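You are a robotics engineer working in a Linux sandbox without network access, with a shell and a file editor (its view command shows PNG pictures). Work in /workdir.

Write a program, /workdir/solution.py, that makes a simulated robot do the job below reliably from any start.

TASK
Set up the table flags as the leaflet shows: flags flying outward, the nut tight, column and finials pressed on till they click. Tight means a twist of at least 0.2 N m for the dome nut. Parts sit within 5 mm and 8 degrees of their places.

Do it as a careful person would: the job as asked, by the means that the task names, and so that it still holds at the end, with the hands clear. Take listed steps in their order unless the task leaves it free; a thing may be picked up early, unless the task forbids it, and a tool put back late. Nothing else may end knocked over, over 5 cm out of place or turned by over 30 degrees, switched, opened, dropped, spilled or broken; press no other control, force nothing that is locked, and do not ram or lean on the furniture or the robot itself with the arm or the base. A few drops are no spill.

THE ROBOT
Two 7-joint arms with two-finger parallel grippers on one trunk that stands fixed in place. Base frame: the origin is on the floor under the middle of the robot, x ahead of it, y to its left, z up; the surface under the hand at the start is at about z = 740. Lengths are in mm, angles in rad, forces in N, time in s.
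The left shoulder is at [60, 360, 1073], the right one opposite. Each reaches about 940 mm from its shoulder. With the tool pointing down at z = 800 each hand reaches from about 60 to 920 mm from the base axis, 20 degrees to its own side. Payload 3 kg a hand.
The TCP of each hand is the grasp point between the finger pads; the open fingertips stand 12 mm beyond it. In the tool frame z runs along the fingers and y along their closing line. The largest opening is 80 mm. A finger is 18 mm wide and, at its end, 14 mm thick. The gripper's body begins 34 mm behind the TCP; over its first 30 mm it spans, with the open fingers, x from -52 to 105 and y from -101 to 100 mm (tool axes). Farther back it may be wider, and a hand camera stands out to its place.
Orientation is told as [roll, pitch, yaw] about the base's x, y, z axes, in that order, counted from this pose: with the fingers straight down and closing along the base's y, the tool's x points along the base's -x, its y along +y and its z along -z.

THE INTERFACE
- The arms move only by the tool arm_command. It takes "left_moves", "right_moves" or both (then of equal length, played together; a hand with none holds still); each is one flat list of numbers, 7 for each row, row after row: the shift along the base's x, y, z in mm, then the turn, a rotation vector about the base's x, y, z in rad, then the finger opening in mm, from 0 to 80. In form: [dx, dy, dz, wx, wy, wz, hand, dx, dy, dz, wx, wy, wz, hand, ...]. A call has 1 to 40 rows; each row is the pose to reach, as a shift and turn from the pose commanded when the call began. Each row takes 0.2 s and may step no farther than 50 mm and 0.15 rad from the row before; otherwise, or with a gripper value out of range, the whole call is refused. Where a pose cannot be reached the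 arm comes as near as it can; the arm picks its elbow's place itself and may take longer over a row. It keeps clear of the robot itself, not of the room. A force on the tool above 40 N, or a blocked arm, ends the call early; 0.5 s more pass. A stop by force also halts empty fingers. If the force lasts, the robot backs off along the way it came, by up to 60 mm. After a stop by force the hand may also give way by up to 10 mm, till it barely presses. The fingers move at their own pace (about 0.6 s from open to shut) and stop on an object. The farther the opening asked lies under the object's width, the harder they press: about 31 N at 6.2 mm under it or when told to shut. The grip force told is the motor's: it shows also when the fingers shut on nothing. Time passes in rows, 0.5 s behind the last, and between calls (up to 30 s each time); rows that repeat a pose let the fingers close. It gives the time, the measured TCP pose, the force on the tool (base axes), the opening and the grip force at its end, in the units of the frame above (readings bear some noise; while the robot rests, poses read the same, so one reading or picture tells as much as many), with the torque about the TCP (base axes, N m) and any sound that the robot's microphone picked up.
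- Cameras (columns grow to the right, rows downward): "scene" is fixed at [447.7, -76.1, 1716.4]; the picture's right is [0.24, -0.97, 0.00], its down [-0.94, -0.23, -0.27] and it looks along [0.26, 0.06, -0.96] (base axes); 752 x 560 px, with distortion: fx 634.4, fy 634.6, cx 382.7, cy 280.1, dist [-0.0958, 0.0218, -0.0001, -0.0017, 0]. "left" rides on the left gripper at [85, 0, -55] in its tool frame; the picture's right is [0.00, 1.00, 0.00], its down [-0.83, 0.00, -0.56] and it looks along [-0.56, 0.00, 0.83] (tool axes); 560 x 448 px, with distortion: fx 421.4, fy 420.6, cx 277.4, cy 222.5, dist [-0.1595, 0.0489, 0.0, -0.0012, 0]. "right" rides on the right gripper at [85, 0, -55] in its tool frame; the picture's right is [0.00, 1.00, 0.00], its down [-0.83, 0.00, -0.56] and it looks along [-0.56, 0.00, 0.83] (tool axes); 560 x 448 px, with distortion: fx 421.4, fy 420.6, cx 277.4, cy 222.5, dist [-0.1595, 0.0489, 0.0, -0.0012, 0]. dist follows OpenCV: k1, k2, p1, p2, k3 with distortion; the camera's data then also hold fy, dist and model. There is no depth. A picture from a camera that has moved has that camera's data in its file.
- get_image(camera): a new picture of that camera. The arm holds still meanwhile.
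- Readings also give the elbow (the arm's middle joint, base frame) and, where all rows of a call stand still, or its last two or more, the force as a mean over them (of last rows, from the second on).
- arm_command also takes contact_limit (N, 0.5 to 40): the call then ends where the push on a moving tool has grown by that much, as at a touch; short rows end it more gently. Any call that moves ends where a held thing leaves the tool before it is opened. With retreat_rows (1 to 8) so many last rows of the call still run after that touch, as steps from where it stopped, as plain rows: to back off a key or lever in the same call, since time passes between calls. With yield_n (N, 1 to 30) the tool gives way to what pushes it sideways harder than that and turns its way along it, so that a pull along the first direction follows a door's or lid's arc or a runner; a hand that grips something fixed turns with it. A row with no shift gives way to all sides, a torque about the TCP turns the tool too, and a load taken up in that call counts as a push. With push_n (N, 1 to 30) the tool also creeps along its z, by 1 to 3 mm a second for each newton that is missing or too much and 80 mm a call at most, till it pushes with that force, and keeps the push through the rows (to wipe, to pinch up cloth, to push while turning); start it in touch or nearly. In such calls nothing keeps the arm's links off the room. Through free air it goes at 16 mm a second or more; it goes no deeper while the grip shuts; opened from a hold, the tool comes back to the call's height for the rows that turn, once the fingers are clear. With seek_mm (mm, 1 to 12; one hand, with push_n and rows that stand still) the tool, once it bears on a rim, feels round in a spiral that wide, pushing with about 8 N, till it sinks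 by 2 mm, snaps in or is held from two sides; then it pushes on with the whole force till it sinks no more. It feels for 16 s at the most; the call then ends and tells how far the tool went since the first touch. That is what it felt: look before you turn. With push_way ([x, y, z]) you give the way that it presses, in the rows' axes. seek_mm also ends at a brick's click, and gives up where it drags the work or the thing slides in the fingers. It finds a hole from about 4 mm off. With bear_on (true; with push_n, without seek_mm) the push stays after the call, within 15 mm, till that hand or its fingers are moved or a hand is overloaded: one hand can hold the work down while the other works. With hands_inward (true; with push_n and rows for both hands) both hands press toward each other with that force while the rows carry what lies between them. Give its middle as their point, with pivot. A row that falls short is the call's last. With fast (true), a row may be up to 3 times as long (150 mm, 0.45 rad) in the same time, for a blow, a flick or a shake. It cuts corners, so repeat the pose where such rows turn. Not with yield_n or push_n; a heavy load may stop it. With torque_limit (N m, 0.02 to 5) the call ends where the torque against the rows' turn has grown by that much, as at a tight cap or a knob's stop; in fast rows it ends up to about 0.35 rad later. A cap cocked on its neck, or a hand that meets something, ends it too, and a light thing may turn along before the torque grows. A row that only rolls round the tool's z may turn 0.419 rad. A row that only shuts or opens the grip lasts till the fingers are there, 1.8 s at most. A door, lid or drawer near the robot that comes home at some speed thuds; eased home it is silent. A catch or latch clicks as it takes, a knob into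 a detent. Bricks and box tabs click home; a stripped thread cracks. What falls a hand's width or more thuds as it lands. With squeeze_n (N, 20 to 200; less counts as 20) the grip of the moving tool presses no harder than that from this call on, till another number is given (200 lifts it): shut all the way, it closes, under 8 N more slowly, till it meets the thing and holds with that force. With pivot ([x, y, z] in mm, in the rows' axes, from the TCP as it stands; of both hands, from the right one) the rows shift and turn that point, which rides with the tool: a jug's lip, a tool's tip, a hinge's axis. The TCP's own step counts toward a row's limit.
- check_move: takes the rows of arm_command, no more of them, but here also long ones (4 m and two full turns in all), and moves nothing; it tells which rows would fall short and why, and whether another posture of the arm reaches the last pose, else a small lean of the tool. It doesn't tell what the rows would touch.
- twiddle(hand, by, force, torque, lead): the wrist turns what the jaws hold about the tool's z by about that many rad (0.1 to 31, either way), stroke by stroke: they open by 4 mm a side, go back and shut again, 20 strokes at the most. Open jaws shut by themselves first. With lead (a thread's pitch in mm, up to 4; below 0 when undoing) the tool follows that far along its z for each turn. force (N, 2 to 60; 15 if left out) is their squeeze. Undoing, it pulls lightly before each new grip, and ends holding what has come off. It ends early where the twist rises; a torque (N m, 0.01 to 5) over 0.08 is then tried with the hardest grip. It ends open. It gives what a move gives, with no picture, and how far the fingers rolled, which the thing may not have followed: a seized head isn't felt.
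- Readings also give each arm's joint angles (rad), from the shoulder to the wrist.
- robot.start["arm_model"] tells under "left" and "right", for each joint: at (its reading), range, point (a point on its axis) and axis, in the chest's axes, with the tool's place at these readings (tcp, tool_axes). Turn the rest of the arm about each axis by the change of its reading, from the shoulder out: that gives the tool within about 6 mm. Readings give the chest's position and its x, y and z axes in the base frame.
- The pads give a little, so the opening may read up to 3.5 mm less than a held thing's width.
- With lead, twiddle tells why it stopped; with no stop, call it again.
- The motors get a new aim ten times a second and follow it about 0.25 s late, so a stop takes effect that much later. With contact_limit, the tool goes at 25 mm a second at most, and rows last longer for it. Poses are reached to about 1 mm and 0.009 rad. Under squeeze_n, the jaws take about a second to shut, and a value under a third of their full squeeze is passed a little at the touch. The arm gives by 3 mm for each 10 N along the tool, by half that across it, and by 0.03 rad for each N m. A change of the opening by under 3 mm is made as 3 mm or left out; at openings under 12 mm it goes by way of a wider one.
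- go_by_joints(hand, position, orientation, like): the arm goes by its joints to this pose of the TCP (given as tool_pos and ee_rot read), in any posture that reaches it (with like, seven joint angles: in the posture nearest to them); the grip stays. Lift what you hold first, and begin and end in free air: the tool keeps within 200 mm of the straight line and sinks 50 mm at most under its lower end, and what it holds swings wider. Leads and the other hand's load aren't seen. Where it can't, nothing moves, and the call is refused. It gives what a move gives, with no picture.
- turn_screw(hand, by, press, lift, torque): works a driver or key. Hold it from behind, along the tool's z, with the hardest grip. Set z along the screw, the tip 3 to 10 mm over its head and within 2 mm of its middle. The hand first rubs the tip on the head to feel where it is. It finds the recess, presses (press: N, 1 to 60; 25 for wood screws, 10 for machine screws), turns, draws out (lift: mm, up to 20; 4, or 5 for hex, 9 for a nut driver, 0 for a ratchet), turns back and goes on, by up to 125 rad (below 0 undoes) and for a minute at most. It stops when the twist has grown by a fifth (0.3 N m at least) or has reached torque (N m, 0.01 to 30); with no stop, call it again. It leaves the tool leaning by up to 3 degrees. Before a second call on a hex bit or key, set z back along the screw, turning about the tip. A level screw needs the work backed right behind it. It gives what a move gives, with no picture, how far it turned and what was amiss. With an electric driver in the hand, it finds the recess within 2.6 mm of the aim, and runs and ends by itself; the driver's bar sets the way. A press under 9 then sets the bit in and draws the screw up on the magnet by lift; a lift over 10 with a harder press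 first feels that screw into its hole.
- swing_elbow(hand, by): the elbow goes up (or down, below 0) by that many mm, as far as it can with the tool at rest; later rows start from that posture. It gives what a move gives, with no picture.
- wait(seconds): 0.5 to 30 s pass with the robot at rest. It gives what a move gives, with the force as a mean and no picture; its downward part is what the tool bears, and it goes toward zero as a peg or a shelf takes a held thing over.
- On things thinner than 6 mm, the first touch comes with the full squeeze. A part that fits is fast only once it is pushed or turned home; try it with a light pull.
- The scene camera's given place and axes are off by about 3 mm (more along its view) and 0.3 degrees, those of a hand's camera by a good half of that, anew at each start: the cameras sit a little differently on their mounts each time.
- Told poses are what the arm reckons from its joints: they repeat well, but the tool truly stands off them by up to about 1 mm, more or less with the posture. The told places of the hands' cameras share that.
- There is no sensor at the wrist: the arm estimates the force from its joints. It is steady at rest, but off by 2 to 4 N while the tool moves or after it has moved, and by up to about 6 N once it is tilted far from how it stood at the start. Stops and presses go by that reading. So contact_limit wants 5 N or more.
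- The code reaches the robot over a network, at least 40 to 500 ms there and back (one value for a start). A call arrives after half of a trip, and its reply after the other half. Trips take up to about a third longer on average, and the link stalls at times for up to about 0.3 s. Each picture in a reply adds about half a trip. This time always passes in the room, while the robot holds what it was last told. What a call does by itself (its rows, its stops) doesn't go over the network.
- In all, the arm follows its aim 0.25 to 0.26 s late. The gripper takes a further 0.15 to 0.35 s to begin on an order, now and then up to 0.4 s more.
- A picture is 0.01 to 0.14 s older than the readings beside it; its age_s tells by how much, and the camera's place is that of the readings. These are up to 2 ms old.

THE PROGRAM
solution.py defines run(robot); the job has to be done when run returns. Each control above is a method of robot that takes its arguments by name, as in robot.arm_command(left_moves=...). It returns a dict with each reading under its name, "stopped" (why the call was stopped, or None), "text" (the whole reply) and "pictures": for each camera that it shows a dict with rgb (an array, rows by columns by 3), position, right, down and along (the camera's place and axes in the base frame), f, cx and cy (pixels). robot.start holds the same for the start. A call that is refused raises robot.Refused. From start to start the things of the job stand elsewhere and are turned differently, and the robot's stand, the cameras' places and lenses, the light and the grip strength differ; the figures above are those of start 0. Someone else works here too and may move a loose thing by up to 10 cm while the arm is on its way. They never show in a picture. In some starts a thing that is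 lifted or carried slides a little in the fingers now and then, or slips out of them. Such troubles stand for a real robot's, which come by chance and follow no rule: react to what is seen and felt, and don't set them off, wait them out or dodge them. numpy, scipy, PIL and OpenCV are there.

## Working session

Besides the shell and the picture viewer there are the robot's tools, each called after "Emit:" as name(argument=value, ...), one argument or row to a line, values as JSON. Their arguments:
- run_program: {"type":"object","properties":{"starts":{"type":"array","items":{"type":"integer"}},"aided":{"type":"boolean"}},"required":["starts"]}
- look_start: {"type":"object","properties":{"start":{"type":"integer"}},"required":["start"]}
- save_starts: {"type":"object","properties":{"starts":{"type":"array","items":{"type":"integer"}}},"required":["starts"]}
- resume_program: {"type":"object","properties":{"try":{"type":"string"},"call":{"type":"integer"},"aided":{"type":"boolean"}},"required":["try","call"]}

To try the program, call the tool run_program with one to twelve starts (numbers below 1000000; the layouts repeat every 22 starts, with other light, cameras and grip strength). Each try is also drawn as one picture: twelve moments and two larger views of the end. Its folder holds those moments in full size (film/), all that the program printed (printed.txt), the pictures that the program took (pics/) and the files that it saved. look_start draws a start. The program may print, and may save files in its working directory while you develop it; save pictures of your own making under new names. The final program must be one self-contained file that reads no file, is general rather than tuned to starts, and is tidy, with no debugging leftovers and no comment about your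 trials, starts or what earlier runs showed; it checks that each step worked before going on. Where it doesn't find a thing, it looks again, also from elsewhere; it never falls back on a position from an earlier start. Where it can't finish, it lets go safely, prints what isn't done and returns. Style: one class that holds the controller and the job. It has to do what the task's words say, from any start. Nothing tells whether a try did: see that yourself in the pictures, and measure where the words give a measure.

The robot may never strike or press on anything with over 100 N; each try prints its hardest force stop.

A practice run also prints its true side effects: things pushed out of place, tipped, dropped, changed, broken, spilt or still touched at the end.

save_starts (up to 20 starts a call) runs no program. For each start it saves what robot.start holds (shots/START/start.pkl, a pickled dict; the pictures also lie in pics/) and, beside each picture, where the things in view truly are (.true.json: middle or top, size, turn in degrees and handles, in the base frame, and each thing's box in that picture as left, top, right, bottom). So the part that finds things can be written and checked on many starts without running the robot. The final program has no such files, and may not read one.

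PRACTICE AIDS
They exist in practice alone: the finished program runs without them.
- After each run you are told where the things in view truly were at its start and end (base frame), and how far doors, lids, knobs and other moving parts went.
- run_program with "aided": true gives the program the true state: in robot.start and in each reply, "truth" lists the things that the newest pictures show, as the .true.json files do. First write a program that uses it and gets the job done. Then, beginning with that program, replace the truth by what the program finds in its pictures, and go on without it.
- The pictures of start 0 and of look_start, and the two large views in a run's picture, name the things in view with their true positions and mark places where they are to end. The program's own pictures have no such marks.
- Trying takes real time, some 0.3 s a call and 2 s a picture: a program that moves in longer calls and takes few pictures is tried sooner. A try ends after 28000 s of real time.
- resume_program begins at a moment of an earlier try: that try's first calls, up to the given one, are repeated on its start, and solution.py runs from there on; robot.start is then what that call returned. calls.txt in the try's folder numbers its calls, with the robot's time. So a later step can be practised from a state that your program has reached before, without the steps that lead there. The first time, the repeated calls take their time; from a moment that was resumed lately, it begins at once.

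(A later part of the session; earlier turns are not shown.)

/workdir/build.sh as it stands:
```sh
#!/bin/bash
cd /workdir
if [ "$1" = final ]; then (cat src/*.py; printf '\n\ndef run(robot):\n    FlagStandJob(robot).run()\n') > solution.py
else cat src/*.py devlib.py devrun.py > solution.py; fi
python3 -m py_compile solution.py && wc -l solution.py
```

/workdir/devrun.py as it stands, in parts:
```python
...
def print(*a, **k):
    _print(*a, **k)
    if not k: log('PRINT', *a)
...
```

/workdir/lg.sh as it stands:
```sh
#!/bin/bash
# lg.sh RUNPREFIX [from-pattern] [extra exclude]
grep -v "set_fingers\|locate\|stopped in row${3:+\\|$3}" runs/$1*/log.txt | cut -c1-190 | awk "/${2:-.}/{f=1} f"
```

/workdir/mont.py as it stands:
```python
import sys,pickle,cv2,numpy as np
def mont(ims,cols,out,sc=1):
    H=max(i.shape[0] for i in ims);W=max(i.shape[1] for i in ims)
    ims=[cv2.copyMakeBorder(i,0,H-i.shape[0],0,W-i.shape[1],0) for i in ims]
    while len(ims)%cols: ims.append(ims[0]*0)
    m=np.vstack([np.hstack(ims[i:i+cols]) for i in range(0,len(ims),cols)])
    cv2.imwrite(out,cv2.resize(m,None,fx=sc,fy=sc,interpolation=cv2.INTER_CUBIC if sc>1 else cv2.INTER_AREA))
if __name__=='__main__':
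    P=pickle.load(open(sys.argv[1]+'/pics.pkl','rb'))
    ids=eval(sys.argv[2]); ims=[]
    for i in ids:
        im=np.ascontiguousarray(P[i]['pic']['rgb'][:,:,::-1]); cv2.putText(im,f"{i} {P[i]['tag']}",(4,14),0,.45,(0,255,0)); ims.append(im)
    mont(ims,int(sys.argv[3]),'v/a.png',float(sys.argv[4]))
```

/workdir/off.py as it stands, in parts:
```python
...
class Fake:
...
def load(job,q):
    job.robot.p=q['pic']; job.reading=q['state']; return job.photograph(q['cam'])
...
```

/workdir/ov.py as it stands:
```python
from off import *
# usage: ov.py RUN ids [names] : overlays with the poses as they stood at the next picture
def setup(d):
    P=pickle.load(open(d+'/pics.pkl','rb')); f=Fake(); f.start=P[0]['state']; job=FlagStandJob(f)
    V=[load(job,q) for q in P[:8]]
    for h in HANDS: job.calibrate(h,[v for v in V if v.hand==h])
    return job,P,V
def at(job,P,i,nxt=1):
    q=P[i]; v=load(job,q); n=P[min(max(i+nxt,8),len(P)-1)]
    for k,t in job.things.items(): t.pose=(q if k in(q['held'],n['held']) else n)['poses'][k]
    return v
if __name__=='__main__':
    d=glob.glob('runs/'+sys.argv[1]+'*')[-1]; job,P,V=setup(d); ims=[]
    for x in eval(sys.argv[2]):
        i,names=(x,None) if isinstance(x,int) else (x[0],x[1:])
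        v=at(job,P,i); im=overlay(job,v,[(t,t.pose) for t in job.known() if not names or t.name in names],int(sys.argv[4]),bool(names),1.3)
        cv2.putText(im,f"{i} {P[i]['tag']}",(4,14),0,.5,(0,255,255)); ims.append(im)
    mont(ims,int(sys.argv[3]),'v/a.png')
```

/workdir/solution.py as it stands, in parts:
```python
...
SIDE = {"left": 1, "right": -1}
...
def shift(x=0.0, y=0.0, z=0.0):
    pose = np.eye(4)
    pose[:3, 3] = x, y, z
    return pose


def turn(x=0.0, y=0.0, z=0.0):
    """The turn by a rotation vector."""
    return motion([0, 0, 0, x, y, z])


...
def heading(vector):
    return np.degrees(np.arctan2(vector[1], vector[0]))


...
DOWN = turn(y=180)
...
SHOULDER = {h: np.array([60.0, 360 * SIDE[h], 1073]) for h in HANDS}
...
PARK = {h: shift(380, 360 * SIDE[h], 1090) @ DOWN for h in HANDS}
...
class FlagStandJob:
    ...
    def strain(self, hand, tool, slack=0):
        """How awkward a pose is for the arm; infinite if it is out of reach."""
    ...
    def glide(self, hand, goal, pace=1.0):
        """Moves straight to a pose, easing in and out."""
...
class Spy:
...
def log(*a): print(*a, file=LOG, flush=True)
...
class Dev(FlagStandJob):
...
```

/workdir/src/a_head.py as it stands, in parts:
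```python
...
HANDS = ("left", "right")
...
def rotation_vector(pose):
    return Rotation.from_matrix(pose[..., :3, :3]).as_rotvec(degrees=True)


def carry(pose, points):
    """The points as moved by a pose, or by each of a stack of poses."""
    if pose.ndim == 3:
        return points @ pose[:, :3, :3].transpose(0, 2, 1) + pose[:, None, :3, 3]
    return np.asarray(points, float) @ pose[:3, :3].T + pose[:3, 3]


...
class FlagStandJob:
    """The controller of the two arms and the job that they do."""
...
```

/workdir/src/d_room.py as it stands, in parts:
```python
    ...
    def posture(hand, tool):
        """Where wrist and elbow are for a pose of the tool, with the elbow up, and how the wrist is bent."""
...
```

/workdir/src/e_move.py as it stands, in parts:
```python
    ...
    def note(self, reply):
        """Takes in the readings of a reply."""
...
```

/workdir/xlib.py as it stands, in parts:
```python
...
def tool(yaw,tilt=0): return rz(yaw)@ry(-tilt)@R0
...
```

```bash
cd /workdir && cat src/d_room.py; grep "set_fingers" runs/028_start118/log.txt | sed -n 9,12p | cut -c1-160;  grep -A8 "set_aside(right finial)" runs/028_start126/log.txt | grep "!" | head -1; ./lg.sh 028_start126 | grep "^\[" | head -40 | cut -c1-100
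```

```text
    # ------------------------------------------------------------ room and reach

    def known(self, but=()):
        return [t for t in self.things.values() if t.pose is not None and all(t is not other for other in but)]

    def obstacles(self, but=()):
        """Points on all known things, and on a fence before whatever stands to the left of the kit."""
        clouds = [carry(t.pose, t.points) for t in self.known(but)]
        edge = max([450] + [carry(t.pose, t.points)[:, 1].max() + 30 for t in self.known() if t.kind == "holder"])
        fence = np.r_[grid(x=(200, 20), z=(90, 15))[:, :3] + [820, edge, TABLE + 90],
                      grid(x=(200, 20), y=(80, 20))[:, :3] + [820, edge + 80, TABLE + 180]]
        return np.asfortranarray(np.concatenate([fence, *clouds] + ([self.giver.points] if self.giver else [])))

    def holding(self, thing):
        """The hand that holds the thing, or None."""
        return next((hand for hand in HANDS if self.held[hand] is thing), None)

    @staticmethod
    def hand_boxes(hand):
        return np.sort(HAND_BOXES * [1, SIDE[hand], 1], axis=1)

    @staticmethod
    def finger_boxes(width):
        half = width / 2
        boxes = np.array([[[-9.5, half, -7], [9.5, half + 14, 12]], [[-12, half, -34], [12, half + 27, -7]]])
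        return np.r_[boxes, np.sort(boxes * [1, -1, 1], axis=1)]

    @staticmethod
    def box_gaps(points, boxes):
        """How far each point is from the nearest of the boxes; below 0 inside."""
        out = np.array([np.maximum(boxes[:, :1, i] - points[:, i], points[:, i] - boxes[:, 1:, i]) for i in range(3)])
        return (np.sqrt(np.square(np.maximum(out, 0)).sum(0)) + np.minimum(out.max(0), 0)).min(0)

    def gaps_to(self, thing, points):
        return self.box_gaps(carry(inv(thing.pose), points), thing.boxes)

    def least_gap(self, boxes, pose, points, most=30):
        """How near the points come to the boxes at this pose, or most if they stay farther off."""
        local = pose[:3, :3].T @ (points.T - pose[:3, 3:])
        near = ((local > boxes[:, 0].min(0)[:, None] - most) & (local < boxes[:, 1].max(0)[:, None] + most)).all(0)
        return self.box_gaps(local[:, near].T, boxes).min(initial=most)

    @staticmethod
    def attitude(hand, tool):
        """The tool's lean from straight down as a rotation vector, its yaw as the wrist counts it, and its bearing."""
        axis = np.array([tool[1, 2], -tool[0, 2], 0])
        lean = unit(axis) * np.degrees(np.arctan2(norm(axis), -tool[2, 2]))
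        bearing = heading(tool[:3, 3] - SHOULDER[hand])
        middle = bearing - 45 * SIDE[hand]
        return lean, middle + wrap(heading(-(turn(*-lean) @ tool)[:, 0]) - middle), bearing

    def upright(self, hand, tool):
        """The pose without its lean."""
        return shift(*tool[:3, 3]) @ turn(z=self.attitude(hand, tool)[1]) @ DOWN

    def way(self, hand, start, goal):
        """The way between two poses as a function of its shares, with its length and its angle."""
        (lean, yaw, _), (end_lean, end_yaw, _) = self.attitude(hand, start), self.attitude(hand, goal)
        span = np.r_[goal[:3, 3] - start[:3, 3], end_lean - lean]

        def at(share):
            return motion(np.r_[start[:3, 3], lean] + share * span) @ turn(z=yaw + share * (end_yaw - yaw)) @ DOWN
        return at, norm(span[:3]), norm(span[3:]) + abs(end_yaw - yaw)

    @staticmethod
    def posture(hand, tool):
        """Where wrist and elbow are for a pose of the tool, with the elbow up, and how the wrist is bent."""
        flange = carry(tool, [0, 0, -WRIST_BACK]) - SHOULDER[hand]
        out = unit(flange * [1, 1, 0])
        across = np.array([-out[1], out[0], 0])
        tilt = np.arctan2(tool[:3, 2] @ out, -tool[2, 2])
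        wrist = flange - WRIST_ASIDE * (np.cos(tilt) * out + np.sin(tilt) * UP)
        stretch = norm(wrist)
        cosine = (UPPER_ARM ** 2 + stretch ** 2 - FOREARM ** 2) / (2 * UPPER_ARM * stretch)
        rise = np.arcsin(wrist[2] / stretch) + np.arccos(np.clip(cosine, -1, 1))
        elbow = UPPER_ARM * (np.cos(rise) * out + np.sin(rise) * UP)
        bend = np.degrees(np.arctan2((wrist - elbow) @ out, (elbow - wrist)[2]) - tilt) - 12
        return Record(wrist=wrist + SHOULDER[hand], elbow=elbow + SHOULDER[hand], inward=-SIDE[hand] * across,
                      stretch=stretch, bend=bend, sideways=abs(np.degrees(np.arcsin(tool[:3, 2] @ across))))

    def strain(self, hand, tool, slack=0):
        """How awkward a pose is for the arm; infinite if it is out of reach."""
        arm = self.posture(hand, tool)
        if not (230 < arm.stretch < 717.5 + slack / 2 and arm.bend > -15 - slack
                and arm.sideways < min(10 + max(arm.bend, 0) / 2, 40) + slack):
            return np.inf
        _, yaw, bearing = self.attitude(hand, tool)
        if abs(yaw - bearing + 45 * SIDE[hand]) > 148 + slack:
            return np.inf
        return max(0, (arm.stretch - 650) / 12, (arm.stretch - 690) / 2.5) + abs(yaw - bearing) / 90 + arm.sideways / 15

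    def clearance(self, hand, tool, width, points, load=None):
        """How near the arm comes to the points or the table; the load is a held thing's boxes and grip."""
        body = self.hand_boxes(hand)
        gaps = [self.least_gap(np.r_[body, self.finger_boxes(width)], tool, points),
                (body * tool[2, :3]).min(1).sum(1).min() + tool[2, 3] - TABLE]
        if load:
            gaps.append(self.least_gap(load[0], tool @ load[1], points))
        arm = self.posture(hand, tool)
        forearm = arm.wrist + np.linspace(0, 0.5, 5)[:, None] * (arm.elbow - arm.wrist)
        balls = np.r_[carry(tool, WRIST_BALLS), forearm, forearm + 75 * arm.inward]
        radii = np.repeat([51, 62, 60], 5)
        near = ((points > balls.min(0) - 90) & (points < balls.max(0) + 90)).all(1)
        return min(*gaps, (cdist(points[near], balls) - radii).min(initial=30))

    def is_free(self, hand, start, goal, spare_at):
        """Whether the way between two poses is within reach and has room to spare."""
        at, length, angle = self.way(hand, start, goal)
        share = 1.0
        while share > 0:
            tool = at(share)
            spare = spare_at(tool) if self.strain(hand, tool, slack=10) < np.inf else -1
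            if spare < 0:
                return False
            share -= (spare + 6) / (length + 2.2 * angle + 1)
        return True

    def detours(self, hand, trees, ceiling):
        """Poses to try on the way: first those above both ends, then ones near any pose reached so far."""
        ends = [tree[0][0] for tree in trees]
        for rise, end in product((0, 16, 60, 120, 200, 280, 360), ends):
            yield shift(z=min(rise, ceiling - end[2, 3])) @ end
        random = np.random.default_rng(0)
        for _ in range(1500 if ceiling > LOW else 150):
            tree = min(trees, key=len)
            pose = tree[-1 - int(len(tree) * random.random() ** 2)][-1]
            size = random.choice([8, 25, 70])
            lean, yaw, _ = self.attitude(hand, pose)
            place = pose[:3, 3] + size * (random.normal(size=3) + 0.6 * (UP + unit(SHOULDER[hand] - pose[:3, 3])))
            if ceiling > LOW:
                lean = lean * (1 - size / 150) + size / 10 * random.normal(size=3) * [1, 1, 0]
            place[2] = np.clip(place[2], min(end[2, 3] for end in ends), ceiling)
            yield motion([*place, *lean]) @ turn(z=yaw + size / 3 * random.normal()) @ DOWN

    def route(self, hand, start, goal, width, points, load=None, ceiling=1200):
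        """The poses of a free way to the goal, or None. Away from its ends it keeps above the small parts."""
        corners = np.array([[0, 0, 12.0]])
        if load:
            corners = carry(load[1], [corner for box in load[0] for corner in product(*box.T)])

        def measure(tool):
            return np.array([self.clearance(hand, tool, width, points, load), carry(tool, corners)[:, 2].min() - TABLE])

        def spare_at(tool):
            wanted = [most] + [had - [1.5, 4] + [0.08 * norm((tool - end)[:3, 3]), 0.5 * norm((tool - end)[:2, 3])]
                               for end, had in ends]
            return (measure(tool) - np.min(wanted, 0)).min()

        def apart(pose, path):
            return norm((pose - path[-1]) * [90, 90, 90, 1])

        most, least = ((14, 75), BRUSH - 2) if ceiling > LOW else ((7, 4), 6)
        ends = [(end, measure(end)) for end in (start, goal)]
        if ends[1][1][0] < least:
            return None
        if norm((goal - start)[:2, 3]) < 80:
            most = most[0], min(had[1] for _, had in ends) - 4
        trees = [[start]], [[goal]]
        for pose in self.detours(hand, trees, ceiling):
            joined = []
            for tree in trees:
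                path = min(tree, key=partial(apart, pose))
                if self.is_free(hand, path[-1], pose, spare_at):
                    tree.append(path + [pose])
                    joined.append(tree[-1])
            if len(joined) == 2:
                ahead, path = joined[0][1:] + joined[1][-2::-1], [start]
                while ahead:
                    skip = next(i for i in reversed(range(len(ahead)))
                                if i == 0 or self.is_free(hand, path[-1], ahead[i], spare_at))
                    path.append(ahead[skip])
                    ahead = ahead[skip + 1:]
                return path[1:]
        return None

    # --------------------------------------------------------------- choosing grips

    @staticmethod
    def spins(thing):
        """The turns that leave the gripped part of a thing as it is."""
        if thing.kind == "base":
            return [SAME]
        return [turn(z=yaw) for yaw in np.arange(0, 360, 360 if thing.kind == "sign" else max(thing.period, 15))]

    def grasps(self, thing, rough=False):
        """The ways to hold a thing, each as a cost and the tool's pose in the thing's frame.

        Rough ones do for moving a thing about the table, but not for fitting it.
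        """
        yaws = {"base": (0, 90, 180, 270), "flag": (-18, 18, 162, 198), "sign": (0, 180)}.get(thing.kind, (0,))
        spots = [(0, shift(*HANDLING[thing.kind].spot) @ turn(z=yaw), 0) for yaw in yaws]
        spots += [(cost, move @ spot, 0) for cost, move in OTHER_SPOTS.get(thing.kind, ()) for _, spot, _ in spots]
        if rough:
            spots += [(4 + spot[2, 3] / 20, spot @ turn(z=yaw), 7) for spot, yaws in TIP_SPOTS.get(thing.kind, ())
                      for yaw in yaws]
        floor = 18 if thing.kind == "base" else 0
        result = []
        for (cost, spot, corner), tilt in product(spots, np.arange(-50, 51, 2.5 if rough else 10)):
            grasp = spot @ turn(y=tilt) @ shift(corner * np.sin(np.radians(tilt)), 0, 5.5) @ DOWN
            lowest = carry(grasp, [[9.5, 0, 12], [-9.5, 0, 12]])[:, 2].min()
            grasp = shift(z=max(0, floor + 1.5 - lowest)) @ grasp
            if self.least_gap(HAND_BOXES, grasp, thing.points) > 2:
                result.append((cost + abs(tilt) / 4, grasp))
        return sorted(result, key=first)

    @staticmethod
    def side_grasps(thing, rough=False):
        """The same for a thing that lies. Rough ones leave no room for the other hand."""
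        lying, result = LYING[thing.kind], []
        moves = [shift(x) @ turn(z=yaw) for x in (0, *lying.shifts) for yaw in (0, 180)] if rough else [SAME]
        for spot, move, tilt in product(lying.spots, moves, range(-30, 31, 10) if rough else range(-20, 21, 5)):
            rise = 9.5 * abs(np.sin(np.radians(tilt)))
            if rise < lying.reach * (0.9 if rough else 0.45) or abs(tilt) <= 10:
                result.append((3 * rise, spot @ move @ shift(z=rise - lying.reach) @ turn(y=tilt) @ shift(z=12) @ DOWN))
        return sorted(result, key=first)

    def lies(self, thing):
        return thing.kind in LYING and bool(thing.pose[2, 2] < 0.7)

    def opening_for(self, thing):
        return (LYING if self.lies(thing) else HANDLING)[thing.kind].opening

    def easiest(self, hand, thing, poses, grasp, points, lift, bound):
        """The cost and the pose that suit the arm best, if it holds the thing so there and lift mm above."""
        best = bound, None
        opening = self.opening_for(thing)
        for pose in poses:
            tool = pose @ grasp
            raised = shift(*lift * self.way_up(pose)) @ tool
            tip = tool[2, 3] + 12 * tool[2, 2] - np.abs(tool[2, :2]) @ [9, opening / 2 + 10]
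            strain, squeeze = 0, 0 if tip > TABLE - 3 else np.inf
            for at in (tool, raised, tool @ shift(z=-25), (tool + raised) / 2):
                strain = max(strain, self.strain(hand, at, slack=0 if at is tool else 4))
                if strain + squeeze < best[0]:
                    gap = self.clearance(hand, at, opening, points)
                    squeeze = max(squeeze, np.interp(gap, (BRUSH, 4, 16), (24, 6, 0), left=np.inf))
                if strain + squeeze >= best[0]:
                    break
            else:
                best = strain + squeeze, pose
        return best

    def drawn_back(self, hand, tool, thing):
        """The pose behind that of the tool at a thing, as far back as there is room."""
        points, opening = self.obstacles([thing]), self.opening_for(thing)
        return max((tool @ shift(z=-back) for back in (45, 35, 25)),
                   key=lambda pose: min(10, self.clearance(hand, pose, opening, points)))

    def plan(self, thing, targets, hands=HANDS, lift=20, grasps=None, ignore=()):
        """The best hand and grip to take a thing from where it is to one of the targets, or None."""
        best = Record(cost=np.inf)
        giver, here = self.giver, self.obstacles([thing])
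        with self.imagining():
            self.giver = None
            there = self.obstacles([thing, *ignore])
        sources = [thing.pose @ spin for spin in self.spins(thing)]
        targets = [target @ spin for target in targets for spin in self.spins(thing)]
        if giver:
            hands = [OTHER[giver.hand]]
        elif self.holding(thing):
            hands, grasps = [self.holding(thing)], [(0, inv(thing.grip))]
        for (cost, grasp), hand in product(grasps or self.grasps(thing), hands):
            taking, source = (0, thing.pose) if self.held[hand] is thing else \
                self.easiest(hand, thing, sources, grasp, here, self.lift_out(thing), best.cost - cost)
            if source is None:
                continue
            putting, target = self.easiest(hand, thing, targets, grasp, there, lift, best.cost - cost - taking)
            if target is not None:
                best = Record(cost=cost + taking + putting, hand=hand, grasp=grasp, source=source, target=target)
        return best if best.cost < np.inf else None

    @staticmethod
    def way_up(pose):
        """The direction in which a thing is lifted."""
        return pose[:3, 2] if pose[2, 2] > 0.95 else UP

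    @staticmethod
    def lift_out(thing):
        """How far a thing has to be raised to be free of what it stands in."""
        return {"pole": 36, "flag": 46, "sign": 22, "base": 9}.get(thing.kind, 12)
    [23 p8 t82] set_fingers(left, 36) -> None  [-0.5, -0.2, -0.8] -0.01 36.3 0.0 [ 380.4  360.1 1089.6]
    [29 p10 t94] set_fingers(left, 0) -> None  [0.0, -1.5, 0.1] 0.25 0.0 27.9 [823.4 100.6 806. ]
    [30 p10 t96] set_fingers(left, 36) -> None  [-0.8, -1.4, -0.1] 0.24 36.1 0.1 [823.4 100.5 806.1]
    [33 p10 t104] set_fingers(left, 80) -> None  [-0.5, -0.2, -1.5] 0.06 80.1 0.0 [ 549.6  239.6 1090. ]
   ! 230 ['the right forearm leant on something, up to 43 N', 'hardest press of base, trunk or arm so far: 42 N', 'stopped in row 17 (right hand): the arm was blocked (forearm on something outside); the commanded pose is now the measured one']
[0 p0 t0] survey()
[0 p0 t0] sweep()
[21 p8 t52] place_base()
[21 p8 t52] pick(base, plan(left,4.5,tilt 0))
[31 p10 t103] put_down(left, base, [690.    6.3 740. ]/-90, 804.00)
[33 p10 t110] let_go(left, 26, [702.4   6.3 817.2]/90)
[36 p11 t115] install(column)
[36 p11 t115] pick(column, plan(left,0.8,tilt 0))
[46 p13 t137] insert(left, column, [0. 0. 0.]/-0)
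[66 p15 t170] let_go(left, 36, [702.4   5.5 836.5]/91)
[69 p16 t174] install(yoke)
[69 p16 t174] pick(yoke, plan(left,5.2,tilt 0))
[77 p18 t191] insert(left, yoke, [0. 0. 0.]/-0)
[89 p20 t216] let_go(left, 36, [702.7   6.8 859.3]/90)
[92 p21 t220] install(nut)
[92 p21 t220] pick(nut, plan(right,3.7,tilt 0))
[101 p23 t242] insert(right, nut, [-0.  0.  0.]/180)
[112 p25 t269] tighten(right)
[112 p25 t269] screw_on(right)
[170 p25 t387] let_go(right, 41, [703.1   4.9 869.6]/-27)
[172 p25 t390] look_at_stand()
[172 p25 t390] views_of([691.5   4.7 786.5], 251.61, [base,column])
[177 p27 t403] install(left pole)
[177 p27 t403] pick(left pole, plan(left,5.0,tilt 10))
[186 p29 t430] insert(left, left pole, [ 0. -0.  0.]/-90)
[200 p32 t456] let_go(left, 22, [ 700.3   94.  1011.8]/-178)
[203 p33 t460] install(right pole)
[203 p33 t460] pick(right pole, plan(right,3.0,tilt 0))
[212 p35 t483] insert(right, right pole, [0. 0. 0.]/120)
[223 p38 t503] let_go(right, 22, [ 703.   -82.3 1011.8]/-150)
[226 p39 t507] set_aside(right finial)
[226 p39 t507] pick(right finial, plan(right,16.8,tilt 30))
[230 p39 t524] survey()
[230 p39 t524] sweep()
[254 p47 t588] set_aside(right finial)
[254 p47 t588] pick(right finial, plan(right,15.7,tilt 28))
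[256 p47 t618] survey()
[256 p47 t618] sweep()
[280 p55 t681] set_aside(right finial)
[280 p55 t681] pick(right finial, plan(right,17.5,tilt 30))
```

```bash
cd /workdir && cat off.py | head -50; sed -n 228,233p runs/028_start126/calls.txt | cut -c1-300; ls runs/028_start126; cat > pa.py <<'E'
from ov import *
rows=[]
for d in sorted(glob.glob('runs/02[478]*')):
    try: P=pickle.load(open(d+'/pics.pkl','rb'))
    except Exception: continue
    f=Fake(); f.start=P[0]['state']; job=FlagStandJob(f)
    for i,q in enumerate(P):
        job.note(q['state']); h=q['cam']; a=job.posture(h,job.tool[h]); e=np.array(q['state'][h+'_elbow'])
        rows.append((norm(e-a.elbow),d[5:],i,q['tag'][:22],h,job.tool[h],e-a.elbow,np.array(q['state'][h+'_joint angles']),a.sideways,a.bend,a.stretch))
pickle.dump(rows,open('/tmp/postures.pkl','wb'))
print(np.percentile([r[0] for r in rows],[50,75,90,97,99,100]))
for r in sorted(rows,key=first,reverse=True)[:60:3]: print(f'{r[0]:.0f}',*r[1:5],r[5][:3,3].round(),r[6].round(),r[7].round(1),f'{r[8]:.0f} {r[9]:.0f} {r[10]:.0f}')
E
python3 pa.py
```

```text
import pickle,glob,time,sys
exec(''.join(open(f).read() for f in sorted(glob.glob('src/*.py')))+open('devlib.py').read())
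from mont import mont
np.set_printoptions(precision=2,suppress=True,linewidth=200)
class Fake:
    start={}
    def get_image(s,camera): return {'pictures':{camera:s.p}}
def load(job,q):
    job.robot.p=q['pic']; job.reading=q['state']; return job.photograph(q['cam'])
def overlay(job,view,items,size=400,crop=True,gain=1.5):
    uv=np.concatenate([job.edges_seen(t,p,view,2.5)[1] for t,p in items]); uv=uv[job.lookup(view.open,uv)>0]
    h,w=view.rgb.shape[:2]
    x0,y0,x1,y1=(*np.maximum(uv.min(0)-12,0).astype(int),*np.minimum(uv.max(0)+12,[w,h]).astype(int)) if crop and len(uv) else (0,0,w,h)
    sc=size/max(x1-x0,y1-y0)
    rgb=view.rgb*gain*100/job.table_colour[view.hand].mean(); rgb=rgb*(1-(view.open[...,None]==0)*np.array([0,.3,0]))
    im=cv2.resize(np.clip(rgb[y0:y1,x0:x1,::-1],0,255).astype(np.uint8),None,fx=sc,fy=sc,interpolation=cv2.INTER_CUBIC)
    for u in (uv-[x0,y0]+.5)*sc-.5: cv2.circle(im,tuple(np.round(u).astype(int).tolist()),int(sc>2),(0,255,0),-1)
    return np.ascontiguousarray(im[::-1,::-1])
228 514.8 s arm_command
229 520.0 s arm_command
230 524.0 s arm_command
231 529.3 s arm_command
232 534.5 s arm_command
233 537.0 s arm_command
calls.txt
film
film.png
log.txt
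pics
pics.pkl
printed.txt
solution.py
[ 71.39 117.42 158.82 219.3  295.88 355.65]
356 027_start117 79 pick nut plan(left,4.2 left [570. 225. 774.] [-132. -256. -209.] [-1.6 -1.4  1.8  2.1  1.6  1.3 -0.8] 0 21 449
346 028_start118 45 sweep  left [ 510.  140. 1090.] [ -23. -278. -205.] [-1.4 -1.3  1.2  2.   1.1  2.  -0.4] 4 75 505
341 028_start118 44 sweep  left [ 510.  371. 1090.] [  95. -271. -183.] [-1.7 -1.2  1.2  2.1  0.9  1.8 -0.8] 0 75 464
334 028_start117 107 sweep  right [ 510. -302. 1090.] [  53.  279. -177.] [-1.6 -1.2  1.2  2.1  0.9  1.8 -0.7] 1 75 467
330 027_start117 110 sweep  left [ 549.  239. 1090.] [  25. -270. -189.] [-1.6 -1.2  1.2  1.9  1.   1.9 -0.5] 2 75 510
323 028_start118 36 sweep  left [ 550.  239. 1091.] [  21. -267. -181.] [-1.6 -1.2  1.2  1.9  1.   1.9 -0.5] 2 76 511
316 027_start117 101 sweep  left [ 510.  299. 1089.] [  42. -270. -158.] [-1.5 -1.1  1.2  2.1  0.9  1.8 -0.6] 1 75 467
310 028_start117 83 sweep  right [ 510. -301. 1090.] [  41.  268. -152.] [-1.5 -1.1  1.2  2.1  0.9  1.7 -0.6] 1 74 466
307 028_start118 28 sweep  left [ 509.  300. 1090.] [  40. -265. -149.] [-1.5 -1.1  1.2  2.1  0.9  1.7 -0.6] 1 75 467
297 027_start114 102 sweep  left [ 510.   69. 1090.] [ -64. -241. -163.] [-1.4 -1.1  1.3  1.8  1.1  1.9 -0.2] 5 75 534
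292 027_start117 62 pick yoke plan(left,5. left [586.  59. 798.] [-147. -193. -163.] [-1.5 -1.3  1.9  1.9  1.4  1.2 -0.7] 0 32 522
286 027_start117 93 sweep  left [ 510.  139. 1090.] [ -44. -246. -140.] [-1.3 -1.   1.3  2.   0.9  1.8 -0.2] 4 74 504
280 027_start117 49 sweep  left [ 511.   69. 1090.] [ -66. -231. -144.] [-1.3 -1.1  1.3  1.8  1.   1.8 -0.1] 5 76 535
278 028_start117 74 sweep  right [ 509. -141. 1091.] [ -44.  241. -132.] [-1.3 -1.   1.3  2.   0.9  1.7 -0.2] 4 75 504
274 028_start118 21 sweep  left [ 510.  140. 1091.] [ -46. -238. -129.] [-1.3 -1.   1.3  2.   0.9  1.7 -0.2] 4 75 505
272 027_start117 34 views_of  left [640. 121. 834.] [-102. -204. -149.] [-1.7 -1.3  1.8  1.8  1.3  1.2  0.8] 0 38 542
269 027_start117 46 pick column plan(left, left [572. -15. 822.] [-149. -169. -147.] [-1.5 -1.3  1.9  1.8  1.3  1.2 -0.8] 0 37 548
264 028_start117 94 sweep  right [ 749. -212. 1091.] [ -17.  221. -142.] [-1.8 -1.1  1.5  1.7  1.3  1.1 -3.6] 6 33 558
258 027_start113 41 views_of  left [682. 219. 834.] [ -64. -210. -136.] [-1.9 -1.2  1.9  1.8  1.3  1.2 -0.4] 0 39 550
257 024_start7 43 pick nut plan(left,4.6 left [557. 264. 798.] [ -74. -223. -104.] [-1.7 -1.   2.   2.2  1.3  0.9 -0.8] 0 22 424
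```

```bash
cd /workdir && cat > k1.py <<'E'
from ov import *
S=pickle.load(open(sorted(glob.glob('shots/*/start.pkl'))[0],'rb'))
M=S['arm_model']
if __name__=='__main__':
    for h in HANDS:
        print(h,{k:v for k,v in M[h].items() if k!='joints'})
        for j in M[h]['joints']: print('  ',j)
    print([k for k in S if k not in('pictures',)])
E
python3 k1.py
```

```text
left {'at': [0.26005, -0.01187, 0.08744, 2.23524, 0.0014, 0.91839, 0.34627], 'range': [[-2.86234, 2.86234], [-1.72788, 1.72788], [-2.86234, 2.86234], [0.10472, 3.03687], [-2.86234, 2.86234], [-0.57596, 3.12414], [-3.64774, 2.07694]], 'point': [[60.0, 360.0, 0.0], [60.0, 360.0, 0.0], [56.4, 361.0, 316.0], [134.0, 332.9, 316.9], [468.0, 212.1, 149.3], [468.0, 212.1, 149.3], [550.7, 182.2, 42.2]], 'axis': [[0.0, 0.0, -1.0], [0.2571, 0.9664, 0.0], [0.0114, -0.003, -0.9999], [0.3406, 0.9402, 0.001], [-0.7471, 0.27, 0.6074], [0.3398, 0.9405, 0.0], [0.0003, -0.0001, 1.0]], 'slides': [False, False, False, False, False, False, False], 'tcp': [550.6, 182.2, -57.8], 'tool_axes': [[-1.0, 0.0004, 0.0003], [0.0004, 1.0, 0.0001], [-0.0003, 0.0001, -1.0]]}Traceback (most recent call last):
  File "/workdir/k1.py", line 7, in <module>
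    for j in M[h]['joints']: print('  ',j)
             ~~~~^^^^^^^^^^
KeyError: 'joints'
```

```bash
cd /workdir && cat > k1.py <<'E'
from ov import *
S=pickle.load(open(sorted(glob.glob('shots/*/start.pkl'))[0],'rb'))
M=S['arm_model']
if __name__=='__main__':
    print(M['right']); print([k for k in S if k not in('pictures',)])
    for f in sorted(glob.glob('shots/*/start.pkl'))[1:5]:
        s=pickle.load(open(f,'rb')); print(s['chest position'],np.array(s['chest axes'])[0],s['arm_model']['left']['at'],s['arm_model']['right']['at'])
E
python3 k1.py; cat x3.py | head -30; cat > x4.py <<'E'

def run(robot):
    job = Dev(Spy(robot)); D = []
    def rec(kind, hand, data):
        r = job.reading; D.append(dict(kind=kind, hand=hand, data=data, q=np.array(r[hand + '_joint angles']), tool=job.tool[hand], elbow=r[hand + '_elbow'], time=r['time']))
        log(kind, hand, np.array2string(D[-1]['q'], precision=2), r[hand + '_elbow'], job.tool[hand][:3, 3], r['time'])
    send = job.send
    def spy(hand, poses, **k):
        r = send(hand, poses, **k); rec('rows', hand, poses); return r
    job.send = spy
    rng = np.random.default_rng(1)
    try:
        for hand in HANDS: rec('start', hand, None); job.glide(hand, PARK[hand])
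        for hand in HANDS:
            for i in range(16):
                x = rng.uniform(500, 800); y = rng.uniform(0, 350) * SIDE[hand]
                b = heading(np.array([x, y, 0]) - SHOULDER[hand])
                goal = shift(x, y, rng.uniform(1020, 1120)) @ turn(z=b) @ turn(rng.uniform(-20, 20), rng.uniform(-30, 10)) @ turn(z=-45 * SIDE[hand] + rng.uniform(-140, 140)) @ DOWN
                if job.strain(hand, goal) == np.inf: continue
                try: job.glide(hand, goal)
                except Mishap as e: log(e)
                if i % 4 == 1:
                    job.note(robot.wait(seconds=3)); rec('wait', hand, None); job.send(hand, [job.tool[hand]] * 15)
                if i % 4 == 2:
                    job.note(job.robot.swing_elbow(hand=hand, by=150)); rec('swing', hand, None)
                if i % 4 == 3:
                    q = np.array(job.reading[hand + '_joint angles']); like = q.copy(); like[0] = -SIDE[hand] * np.radians(b); like[2] = like[4] = 0
                    try: job.note(job.robot.go_by_joints(hand=hand, position=job.reading[hand + '_tool_pos'], orientation=job.reading[hand + '_ee_rot'], like=like.tolist())); rec('joints', hand, like); log('like', np.array2string(like, precision=2))
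                    except robot.Refused as e: log('refused', e)
            job.glide(hand, PARK[hand])
    finally: pickle.dump(D, open('D.pkl', 'wb'))
E
./build.sh && cat x4.py >> solution.py
```

```text
{'at': [0.0747, -0.15621, 0.08255, 2.24327, 0.01449, 1.05331, 0.14853], 'range': [[-2.86234, 2.86234], [-1.72788, 1.72788], [-2.86234, 2.86234], [0.10472, 3.03687], [-2.86234, 2.86234], [-0.57596, 3.12414], [-3.64774, 2.07694]], 'point': [[60.0, -360.0, 0.0], [60.0, -360.0, 0.0], [11.0, -363.7, 312.1], [91.4, -350.8, 324.9], [461.7, -294.0, 207.0], [461.7, -294.0, 207.0], [548.8, -280.9, 100.0]], 'axis': [[0.0, 0.0, 1.0], [-0.0747, 0.9972, 0.0], [-0.1552, -0.0116, 0.9878], [-0.1557, 0.9877, -0.0128], [0.8598, 0.1291, -0.494], [-0.1486, 0.9889, -0.0002], [0.0008, -0.0001, -1.0]], 'slides': [False, False, False, False, False, False, False], 'tcp': [548.9, -280.9, 0.0], 'tool_axes': [[-1.0, -0.0006, -0.0008], [-0.0006, 1.0, -0.0001], [0.0008, -0.0001, -1.0]]}
['stopped', 'text', 'time', 'left_tool_pos', 'left_ee_rot', 'left_force', 'left_moment', 'left_width', 'left_gripper_force', 'left_joint angles', 'left_elbow', 'right_tool_pos', 'right_ee_rot', 'right_force', 'right_moment', 'right_width', 'right_gripper_force', 'right_joint angles', 'right_elbow', 'chest position', 'chest axes', 'arm_model']
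[0.3, 0.0, 1073.0] [ 1. -0.  0.] [0.08727, -0.18151, 0.06248, 2.24955, 0.01326, 1.07303, 0.14085] [0.15254, -0.21747, 0.12322, 2.26771, 0.02758, 1.08943, 0.26023]
[-0.0, -0.0, 1073.1] [ 1. -0.  0.] [-0.15935, -0.22846, 0.0466, 2.35218, 0.01239, 1.01753, -0.12095] [0.27594, -0.03857, 0.07697, 2.04291, 0.00244, 1.13761, 0.35256]
[0.3, -0.1, 1073.0] [ 1. -0.  0.] [0.09425, -0.12985, 0.09529, 2.38918, 0.01623, 0.88157, 0.1782] [0.29112, -0.22864, 0.13596, 2.27067, 0.03456, 1.09746, 0.40858]
[-0.2, -0.2, 1073.1] [ 1. -0.  0.] [0.16284, -0.26128, 0.14713, 2.48483, 0.04782, 0.91647, 0.27471] [0.20351, -0.11921, 0.09896, 2.2417, 0.01344, 1.0184, 0.29496]

class Exp(Dev):
    def say(s,tag,h,goal):
        r=s.reading; print(tag,h,'err',(s.tool[h]-goal)[:3,3],f'{norm(rotation_vector(inv(goal)@s.tool[h])):.1f}','q',np.round(r[h+'_joint angles'] if h+'_joint angles' in r else r[h+'_joint_angles'],2).tolist(),'el',np.round(r[h+'_elbow']),'F',r[h+'_force'],r['stopped'])
    def go(s,tag,h,goal):
        try: s.glide(h,goal)
        except Mishap as m: print(m, s.reading['text'][:200])
        s.say(tag,h,goal)
    def run(s):
        for g,t in (HANDS,HANDS[::-1]):
            s.go('park',t,PARK[t]); s.set_fingers(g,20); s.set_fingers(t,36)
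            for yaw,lean in ((-90,90),(0,90),(-180,90),(-90,110)):
                P=shift(560,0,1100); y=yaw*SIDE[g]
                s.go('pre',g,P@turn(z=y)@DOWN); s.go(f'hor {yaw} {lean}',g,P@turn(x=-lean*SIDE[g])@turn(z=y)@DOWN)
                if yaw==-90 and g=='left':
                    T=lambda z:P@shift(0,-6,z)@turn(z=90)@DOWN
                    s.go('t',t,shift(0,-200,0)@T(120))
                    for z in (100,60,40,30,24)+((14,) if lean>100 else ()): s.go(f't{z}',t,T(z))
                    s.photograph(t); s.photograph(g); s.robot.get_image(camera='scene')
                    s.go('t',t,T(120)); s.go('t',t,shift(0,-200,0)@T(120)); s.go('park',t,PARK[t])
                s.go('back',g,P@turn(z=y)@DOWN)
def run(robot):
    job = Exp(Spy(robot))
    try: job.run()
    except Exception as e: print(traceback.format_exc())
1848 solution.py
```

Emit:
run_program(
  starts=[0],
  aided=true,
)

```text
start 0: the program ran to its end; ended at 246 s after 70 calls; force stops 0; side effects: none; picture: runs/029_start0/film.png
truly, at the start (base frame, mm): flag stand base middle [743.0, -61.0, 756.0], turned -142.0 degrees; two socket yoke middle [632.0, -236.0, 760.0], turned -66.0 degrees; flag pole middle [808.0, 89.0, 847.0], turned -101.0 degrees; blue flag middle [764.0, 150.0, 789.0], turned 79.0 degrees; flag pole middle [822.0, -203.0, 847.0], turned -85.0 degrees; red flag middle [772.0, -256.0, 789.0], turned -85.0 degrees; welcome sign middle [717.0, 154.0, 770.0], turned -101.0 degrees; square column middle [526.0, 90.0, 773.0], turned 148.0 degrees; dome nut middle [621.0, 159.0, 750.0], turned 22.0 degrees; spear finial middle [634.0, 97.0, 755.0], turned -100.0 degrees; spear finial middle [571.0, -263.0, 755.0], turned 167.0 degrees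; flag holder middle [768.0, 144.0, 763.0], turned -101.0 degrees; flag holder middle [777.0, -250.0, 763.0], turned -85.0 degrees; thumb nut middle [655.0, 480.0, 748.0], turned 180.0 degrees; grooved post middle [775.0, 481.0, 834.0], turned -90.0 degrees
truly, at the end (base frame, mm): flag stand base middle [743.0, -61.0, 756.0], turned -142.0 degrees; two socket yoke middle [632.0, -236.0, 760.0], turned -66.0 degrees; flag pole middle [808.0, 89.0, 847.0], turned -101.0 degrees; blue flag middle [764.0, 150.0, 789.0], turned 79.0 degrees; flag pole middle [822.0, -203.0, 847.0], turned -85.0 degrees; red flag middle [772.0, -256.0, 789.0], turned -85.0 degrees; welcome sign middle [717.0, 154.0, 770.0], turned -101.0 degrees; square column middle [526.0, 90.0, 773.0], turned 148.0 degrees; dome nut middle [621.0, 159.0, 750.0], turned 22.0 degrees; spear finial middle [634.0, 97.0, 755.0], turned -100.0 degrees; spear finial middle [571.0, -263.0, 755.0], turned 167.0 degrees
```

```bash
cd /workdir && cut -c1-170 runs/029*/log.txt | head -48
```

```text
start left [ 0.26 -0.01  0.09  2.24  0.    0.92  0.35] [134.2, 333.0, 1390.0] [ 550.6  181.8 1015.5] 0.0
rows left [ 0.11 -0.76 -0.1   2.7  -0.07  1.2   0.06] [-95.0, 385.0, 1359.0] [ 379.8  359.9 1089.8] 2.9
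start right [ 0.07 -0.16  0.08  2.24  0.01  1.05  0.15] [91.0, -351.1, 1397.9] [ 548.8 -280.9 1073. ] 2.9
rows right [ 0.02 -0.75 -0.02  2.7  -0.01  1.2   0.01] [-96.0, -364.0, 1360.0] [ 379.8 -360.6 1090. ] 5.2
rows left [ 0.21  0.07 -0.12  2.17 -0.53  0.67 -0.73] [163.1, 348.0, 1383.0] [ 653.6  332.4 1034.3] 10.1
rows left [ 0.17  0.59  0.08  1.22  0.29  1.36 -0.73] [301.2, 312.9, 1289.2] [ 748.   142.6 1075.3] 13.5
wait left [ 0.16  0.59  0.08  1.22  0.29  1.36 -0.73] [301.2, 312.9, 1289.2] [ 748.2  143.  1075.1] 17.2
rows left [ 0.16  0.59  0.08  1.22  0.29  1.36 -0.73] [301.2, 312.9, 1289.2] [ 748.2  143.  1075.1] 20.9
rows left [ 0.11 -0.14  0.05  2.44  0.11  0.41 -1.35] [96.9, 352.0, 1397.0] [ 598.6  276.7 1050.6] 24.3
   ! 7 ['left hand out of reach, approached as far as the arm can: row 1']
swing left [ 0.11 -0.14  0.05  2.44  0.11  0.41 -1.35] [98.0, 352.0, 1396.9] [ 598.9  276.6 1050.5] 25.3
rows left [ 0.09 -0.05  0.36  2.11  0.22  0.91  1.4 ] [120.0, 325.2, 1391.9] [ 561.2   91.8 1094.7] 33.0
joints left [ 0.45 -0.04  0.01  2.11  0.2   0.91  1.41] [121.8, 330.1, 1392.0] [ 561.4   92.  1094.9] 34.7
like [ 0.49 -0.05  0.    2.11  0.    0.91  1.4 ]
rows left [ 0.23  0.39 -0.12  1.66  0.32  0.7   1.28] [252.9, 326.1, 1333.9] [ 788.1  254.1 1073.8] 37.6
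rows left [ 0.59  0.33 -0.07  1.62 -0.2   1.1   1.39] [213.1, 263.1, 1345.1] [ 654.9   40.2 1082.7] 40.8
wait left [ 0.59  0.33 -0.07  1.62 -0.2   1.1   1.39] [213.1, 263.1, 1345.1] [ 655.1   40.6 1082.7] 44.5
rows left [ 0.59  0.33 -0.07  1.62 -0.2   1.1   1.39] [213.1, 263.1, 1345.1] [ 655.1   40.6 1082.7] 48.2
rows left [ 0.42 -0.21 -0.14  2.34  0.34  0.98  0.66] [78.9, 364.0, 1398.9] [ 511.   184.6 1066.4] 50.8
   ! 14 ['left hand out of reach, approached as far as the arm can: row 1']
swing left [ 0.42 -0.2  -0.14  2.33  0.34  0.99  0.66] [78.9, 364.0, 1398.9] [ 511.4  184.3 1066.3] 52.0
rows left [ 0.47  0.28 -0.07  1.66  0.01  1.04  0.45] [211.0, 289.1, 1354.0] [ 678.3   91.2 1102.9] 55.1
joints left [ 0.41  0.28 -0.    1.66 -0.01  1.04  0.46] [212.0, 293.2, 1354.1] [ 678.1   90.8 1102.6] 56.1
like [0.41 0.28 0.   1.66 0.   1.04 0.45]
rows left [ 0.26 -0.35 -0.07  2.52 -0.4   0.62  1.02] [32.1, 374.0, 1398.0] [ 544.7  287.7 1088.7] 59.0
rows left [ 0.56  0.19  0.11  1.72 -0.27  1.34 -0.77] [173.9, 277.0, 1368.0] [ 557.5   28.3 1105.2] 65.7
wait left [ 0.56  0.19  0.11  1.72 -0.27  1.34 -0.77] [173.9, 277.0, 1368.0] [ 557.5   28.4 1105.4] 69.4
rows left [ 0.56  0.19  0.11  1.72 -0.27  1.34 -0.77] [173.9, 277.0, 1368.0] [ 557.5   28.4 1105.4] 73.1
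rows left [ 0.47  0.29  0.2   1.64 -0.22  1.28 -1.72] [203.0, 269.1, 1352.1] [ 581.8    2.  1084.6] 76.6
   ! 21 ['left hand out of reach, approached as far as the arm can: row 1']
swing left [ 0.47  0.29  0.2   1.64 -0.22  1.28 -1.72] [203.0, 269.1, 1352.1] [ 581.7    2.1 1084.6] 77.6
rows left [ 0.32 -0.26  0.    2.4  -0.56  0.67 -0.43] [60.2, 360.3, 1400.0] [ 565.3  223.4 1100.8] 82.8
joints left [-0.15 -0.29  0.46  2.42 -0.37  0.6  -0.56] [45.2, 321.0, 1396.9] [ 565.3  223.3 1101. ] 84.5
like [ 0.26 -0.26  0.    2.4   0.    0.67 -0.43]
rows left [-0.02  0.64  0.35  1.2   0.13  1.29  1.2 ] [311.0, 338.0, 1279.9] [ 768.4  147.4 1078.7] 92.4
rows left [-0.3   0.59  0.59  1.32 -0.07  1.3  -0.42] [296.0, 385.0, 1298.1] [ 757.9  229.5 1082.9] 97.5
rows left [-0.59  0.61  0.84  1.39 -0.28  1.34 -2.04] [280.9, 432.9, 1302.0] [ 747.4  310.4 1086.2] 102.6
wait left [-0.59  0.61  0.84  1.39 -0.28  1.34 -2.04] [280.9, 432.9, 1302.0] [ 747.6  310.4 1086.3] 106.2
rows left [-0.59  0.61  0.84  1.39 -0.28  1.34 -2.04] [280.9, 432.9, 1302.0] [ 747.5  310.4 1086.3] 109.9
rows left [-0.16  0.72  0.85  1.26 -0.34  1.09 -1.54] [316.9, 338.1, 1274.0] [ 749.2   21.9 1102.9] 113.0
   ! 29 ['left hand out of reach, approached as far as the arm can: row 1']
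swing left [ 0.05  0.62  0.5   1.26 -0.05  1.06 -1.68] [299.0, 307.0, 1288.9] [ 750.    21.9 1103.5] 114.4
rows left [-0.09  0.41  0.52  1.72  0.24  0.75 -1.39] [254.0, 334.9, 1335.1] [ 707.1   62.4 1059.6] 117.0
joints left [ 0.12  0.38  0.29  1.72  0.38  0.77 -1.47] [246.0, 314.9, 1338.1] [ 707.    62.7 1059.1] 118.3
like [ 0.43  0.41  0.    1.72  0.    0.75 -1.39]
rows left [-0.19 -0.76  0.17  2.69  0.12  1.21 -0.11] [-93.1, 316.1, 1358.0] [ 380.3  359.3 1090.2] 124.1
rows right [ 0.3  -0.18 -0.06  2.33  0.19  0.94 -0.6 ] [85.0, -357.8, 1399.1] [ 531.5 -221.5 1058. ] 127.2
rows right [ 0.33  0.43 -0.13  1.44 -0.07  1.14  0.73] [258.8, -304.1, 1325.9] [ 760.1 -220.9 1101.1] 131.9
```

```bash
cd /workdir && cat > k2.py <<'E'
from k1 import *
def fk(h,q):
    m=M[h]; T=shift(z=1073); pts=[];axs=[];Ts=[]
    for p,a,d in zip(np.array(m['point']),np.array(m['axis']),q-m['at']):
        pts.append(carry(T,p)); axs.append(T[:3,:3]@a); T=T@shift(*p)@turn(*np.degrees(d)*a)@shift(*-p); Ts.append(T)
    E=shift(*m['tcp']); E[:3,:3]=np.array(m['tool_axes']).T
    return T@E,np.array(pts),np.array(axs)
def step(h,q,goal,w=np.ones(7)):
    for _ in range(3):
        T,p,a=fk(h,q); J=np.c_[np.cross(a,T[:3,3]-p)/1000,a].T
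        e=np.r_[(goal-T)[:3,3]/1000,np.radians(rotation_vector(goal@inv(T)))]
        q=q+w*(np.linalg.pinv(J*w)@e)
    return q
if __name__=='__main__':
    D=pickle.load(open(glob.glob('runs/029*/D.pkl')[0],'rb')); last={}; out=[]
    for d in D:
        h=d['hand']
        if d['kind']=='rows':
            q=last[h]
            for g in d['data']: q=step(h,q,g)
            a,b=fk(h,q)[1],fk(h,d['q'])[1]; out.append(f"{norm(a[3]-b[3]):.0f}/{norm(a[4]-b[4]):.0f}/{norm(FlagStandJob.posture(h,d['tool']).wrist-b[4]):.0f}")
        last[h]=d['q']
    print(*out)
E
python3 k2.py
```

```text
1/1/6 1/1/1 0/1/32 1/1/4 0/0/3 0/1/7 1/1/10 1/1/19 1/1/8 0/1/7 1/1/13 2/2/0 2/1/24 2/1/5 0/1/5 2/2/7 3/2/34 4/2/2 1/2/9 3/2/19 0/1/18 1/1/16 0/0/15 1/1/10 0/0/8 1/2/0 0/1/2 1/2/12 3/2/28 0/0/7 1/1/5 1/1/13 0/0/13 2/1/7 0/1/14 0/1/17 1/2/14 2/2/19 3/3/16 0/0/16 0/1/26 1/1/15 2/1/7 1/1/1 0/0/0 5/2/40 4/1/1
```

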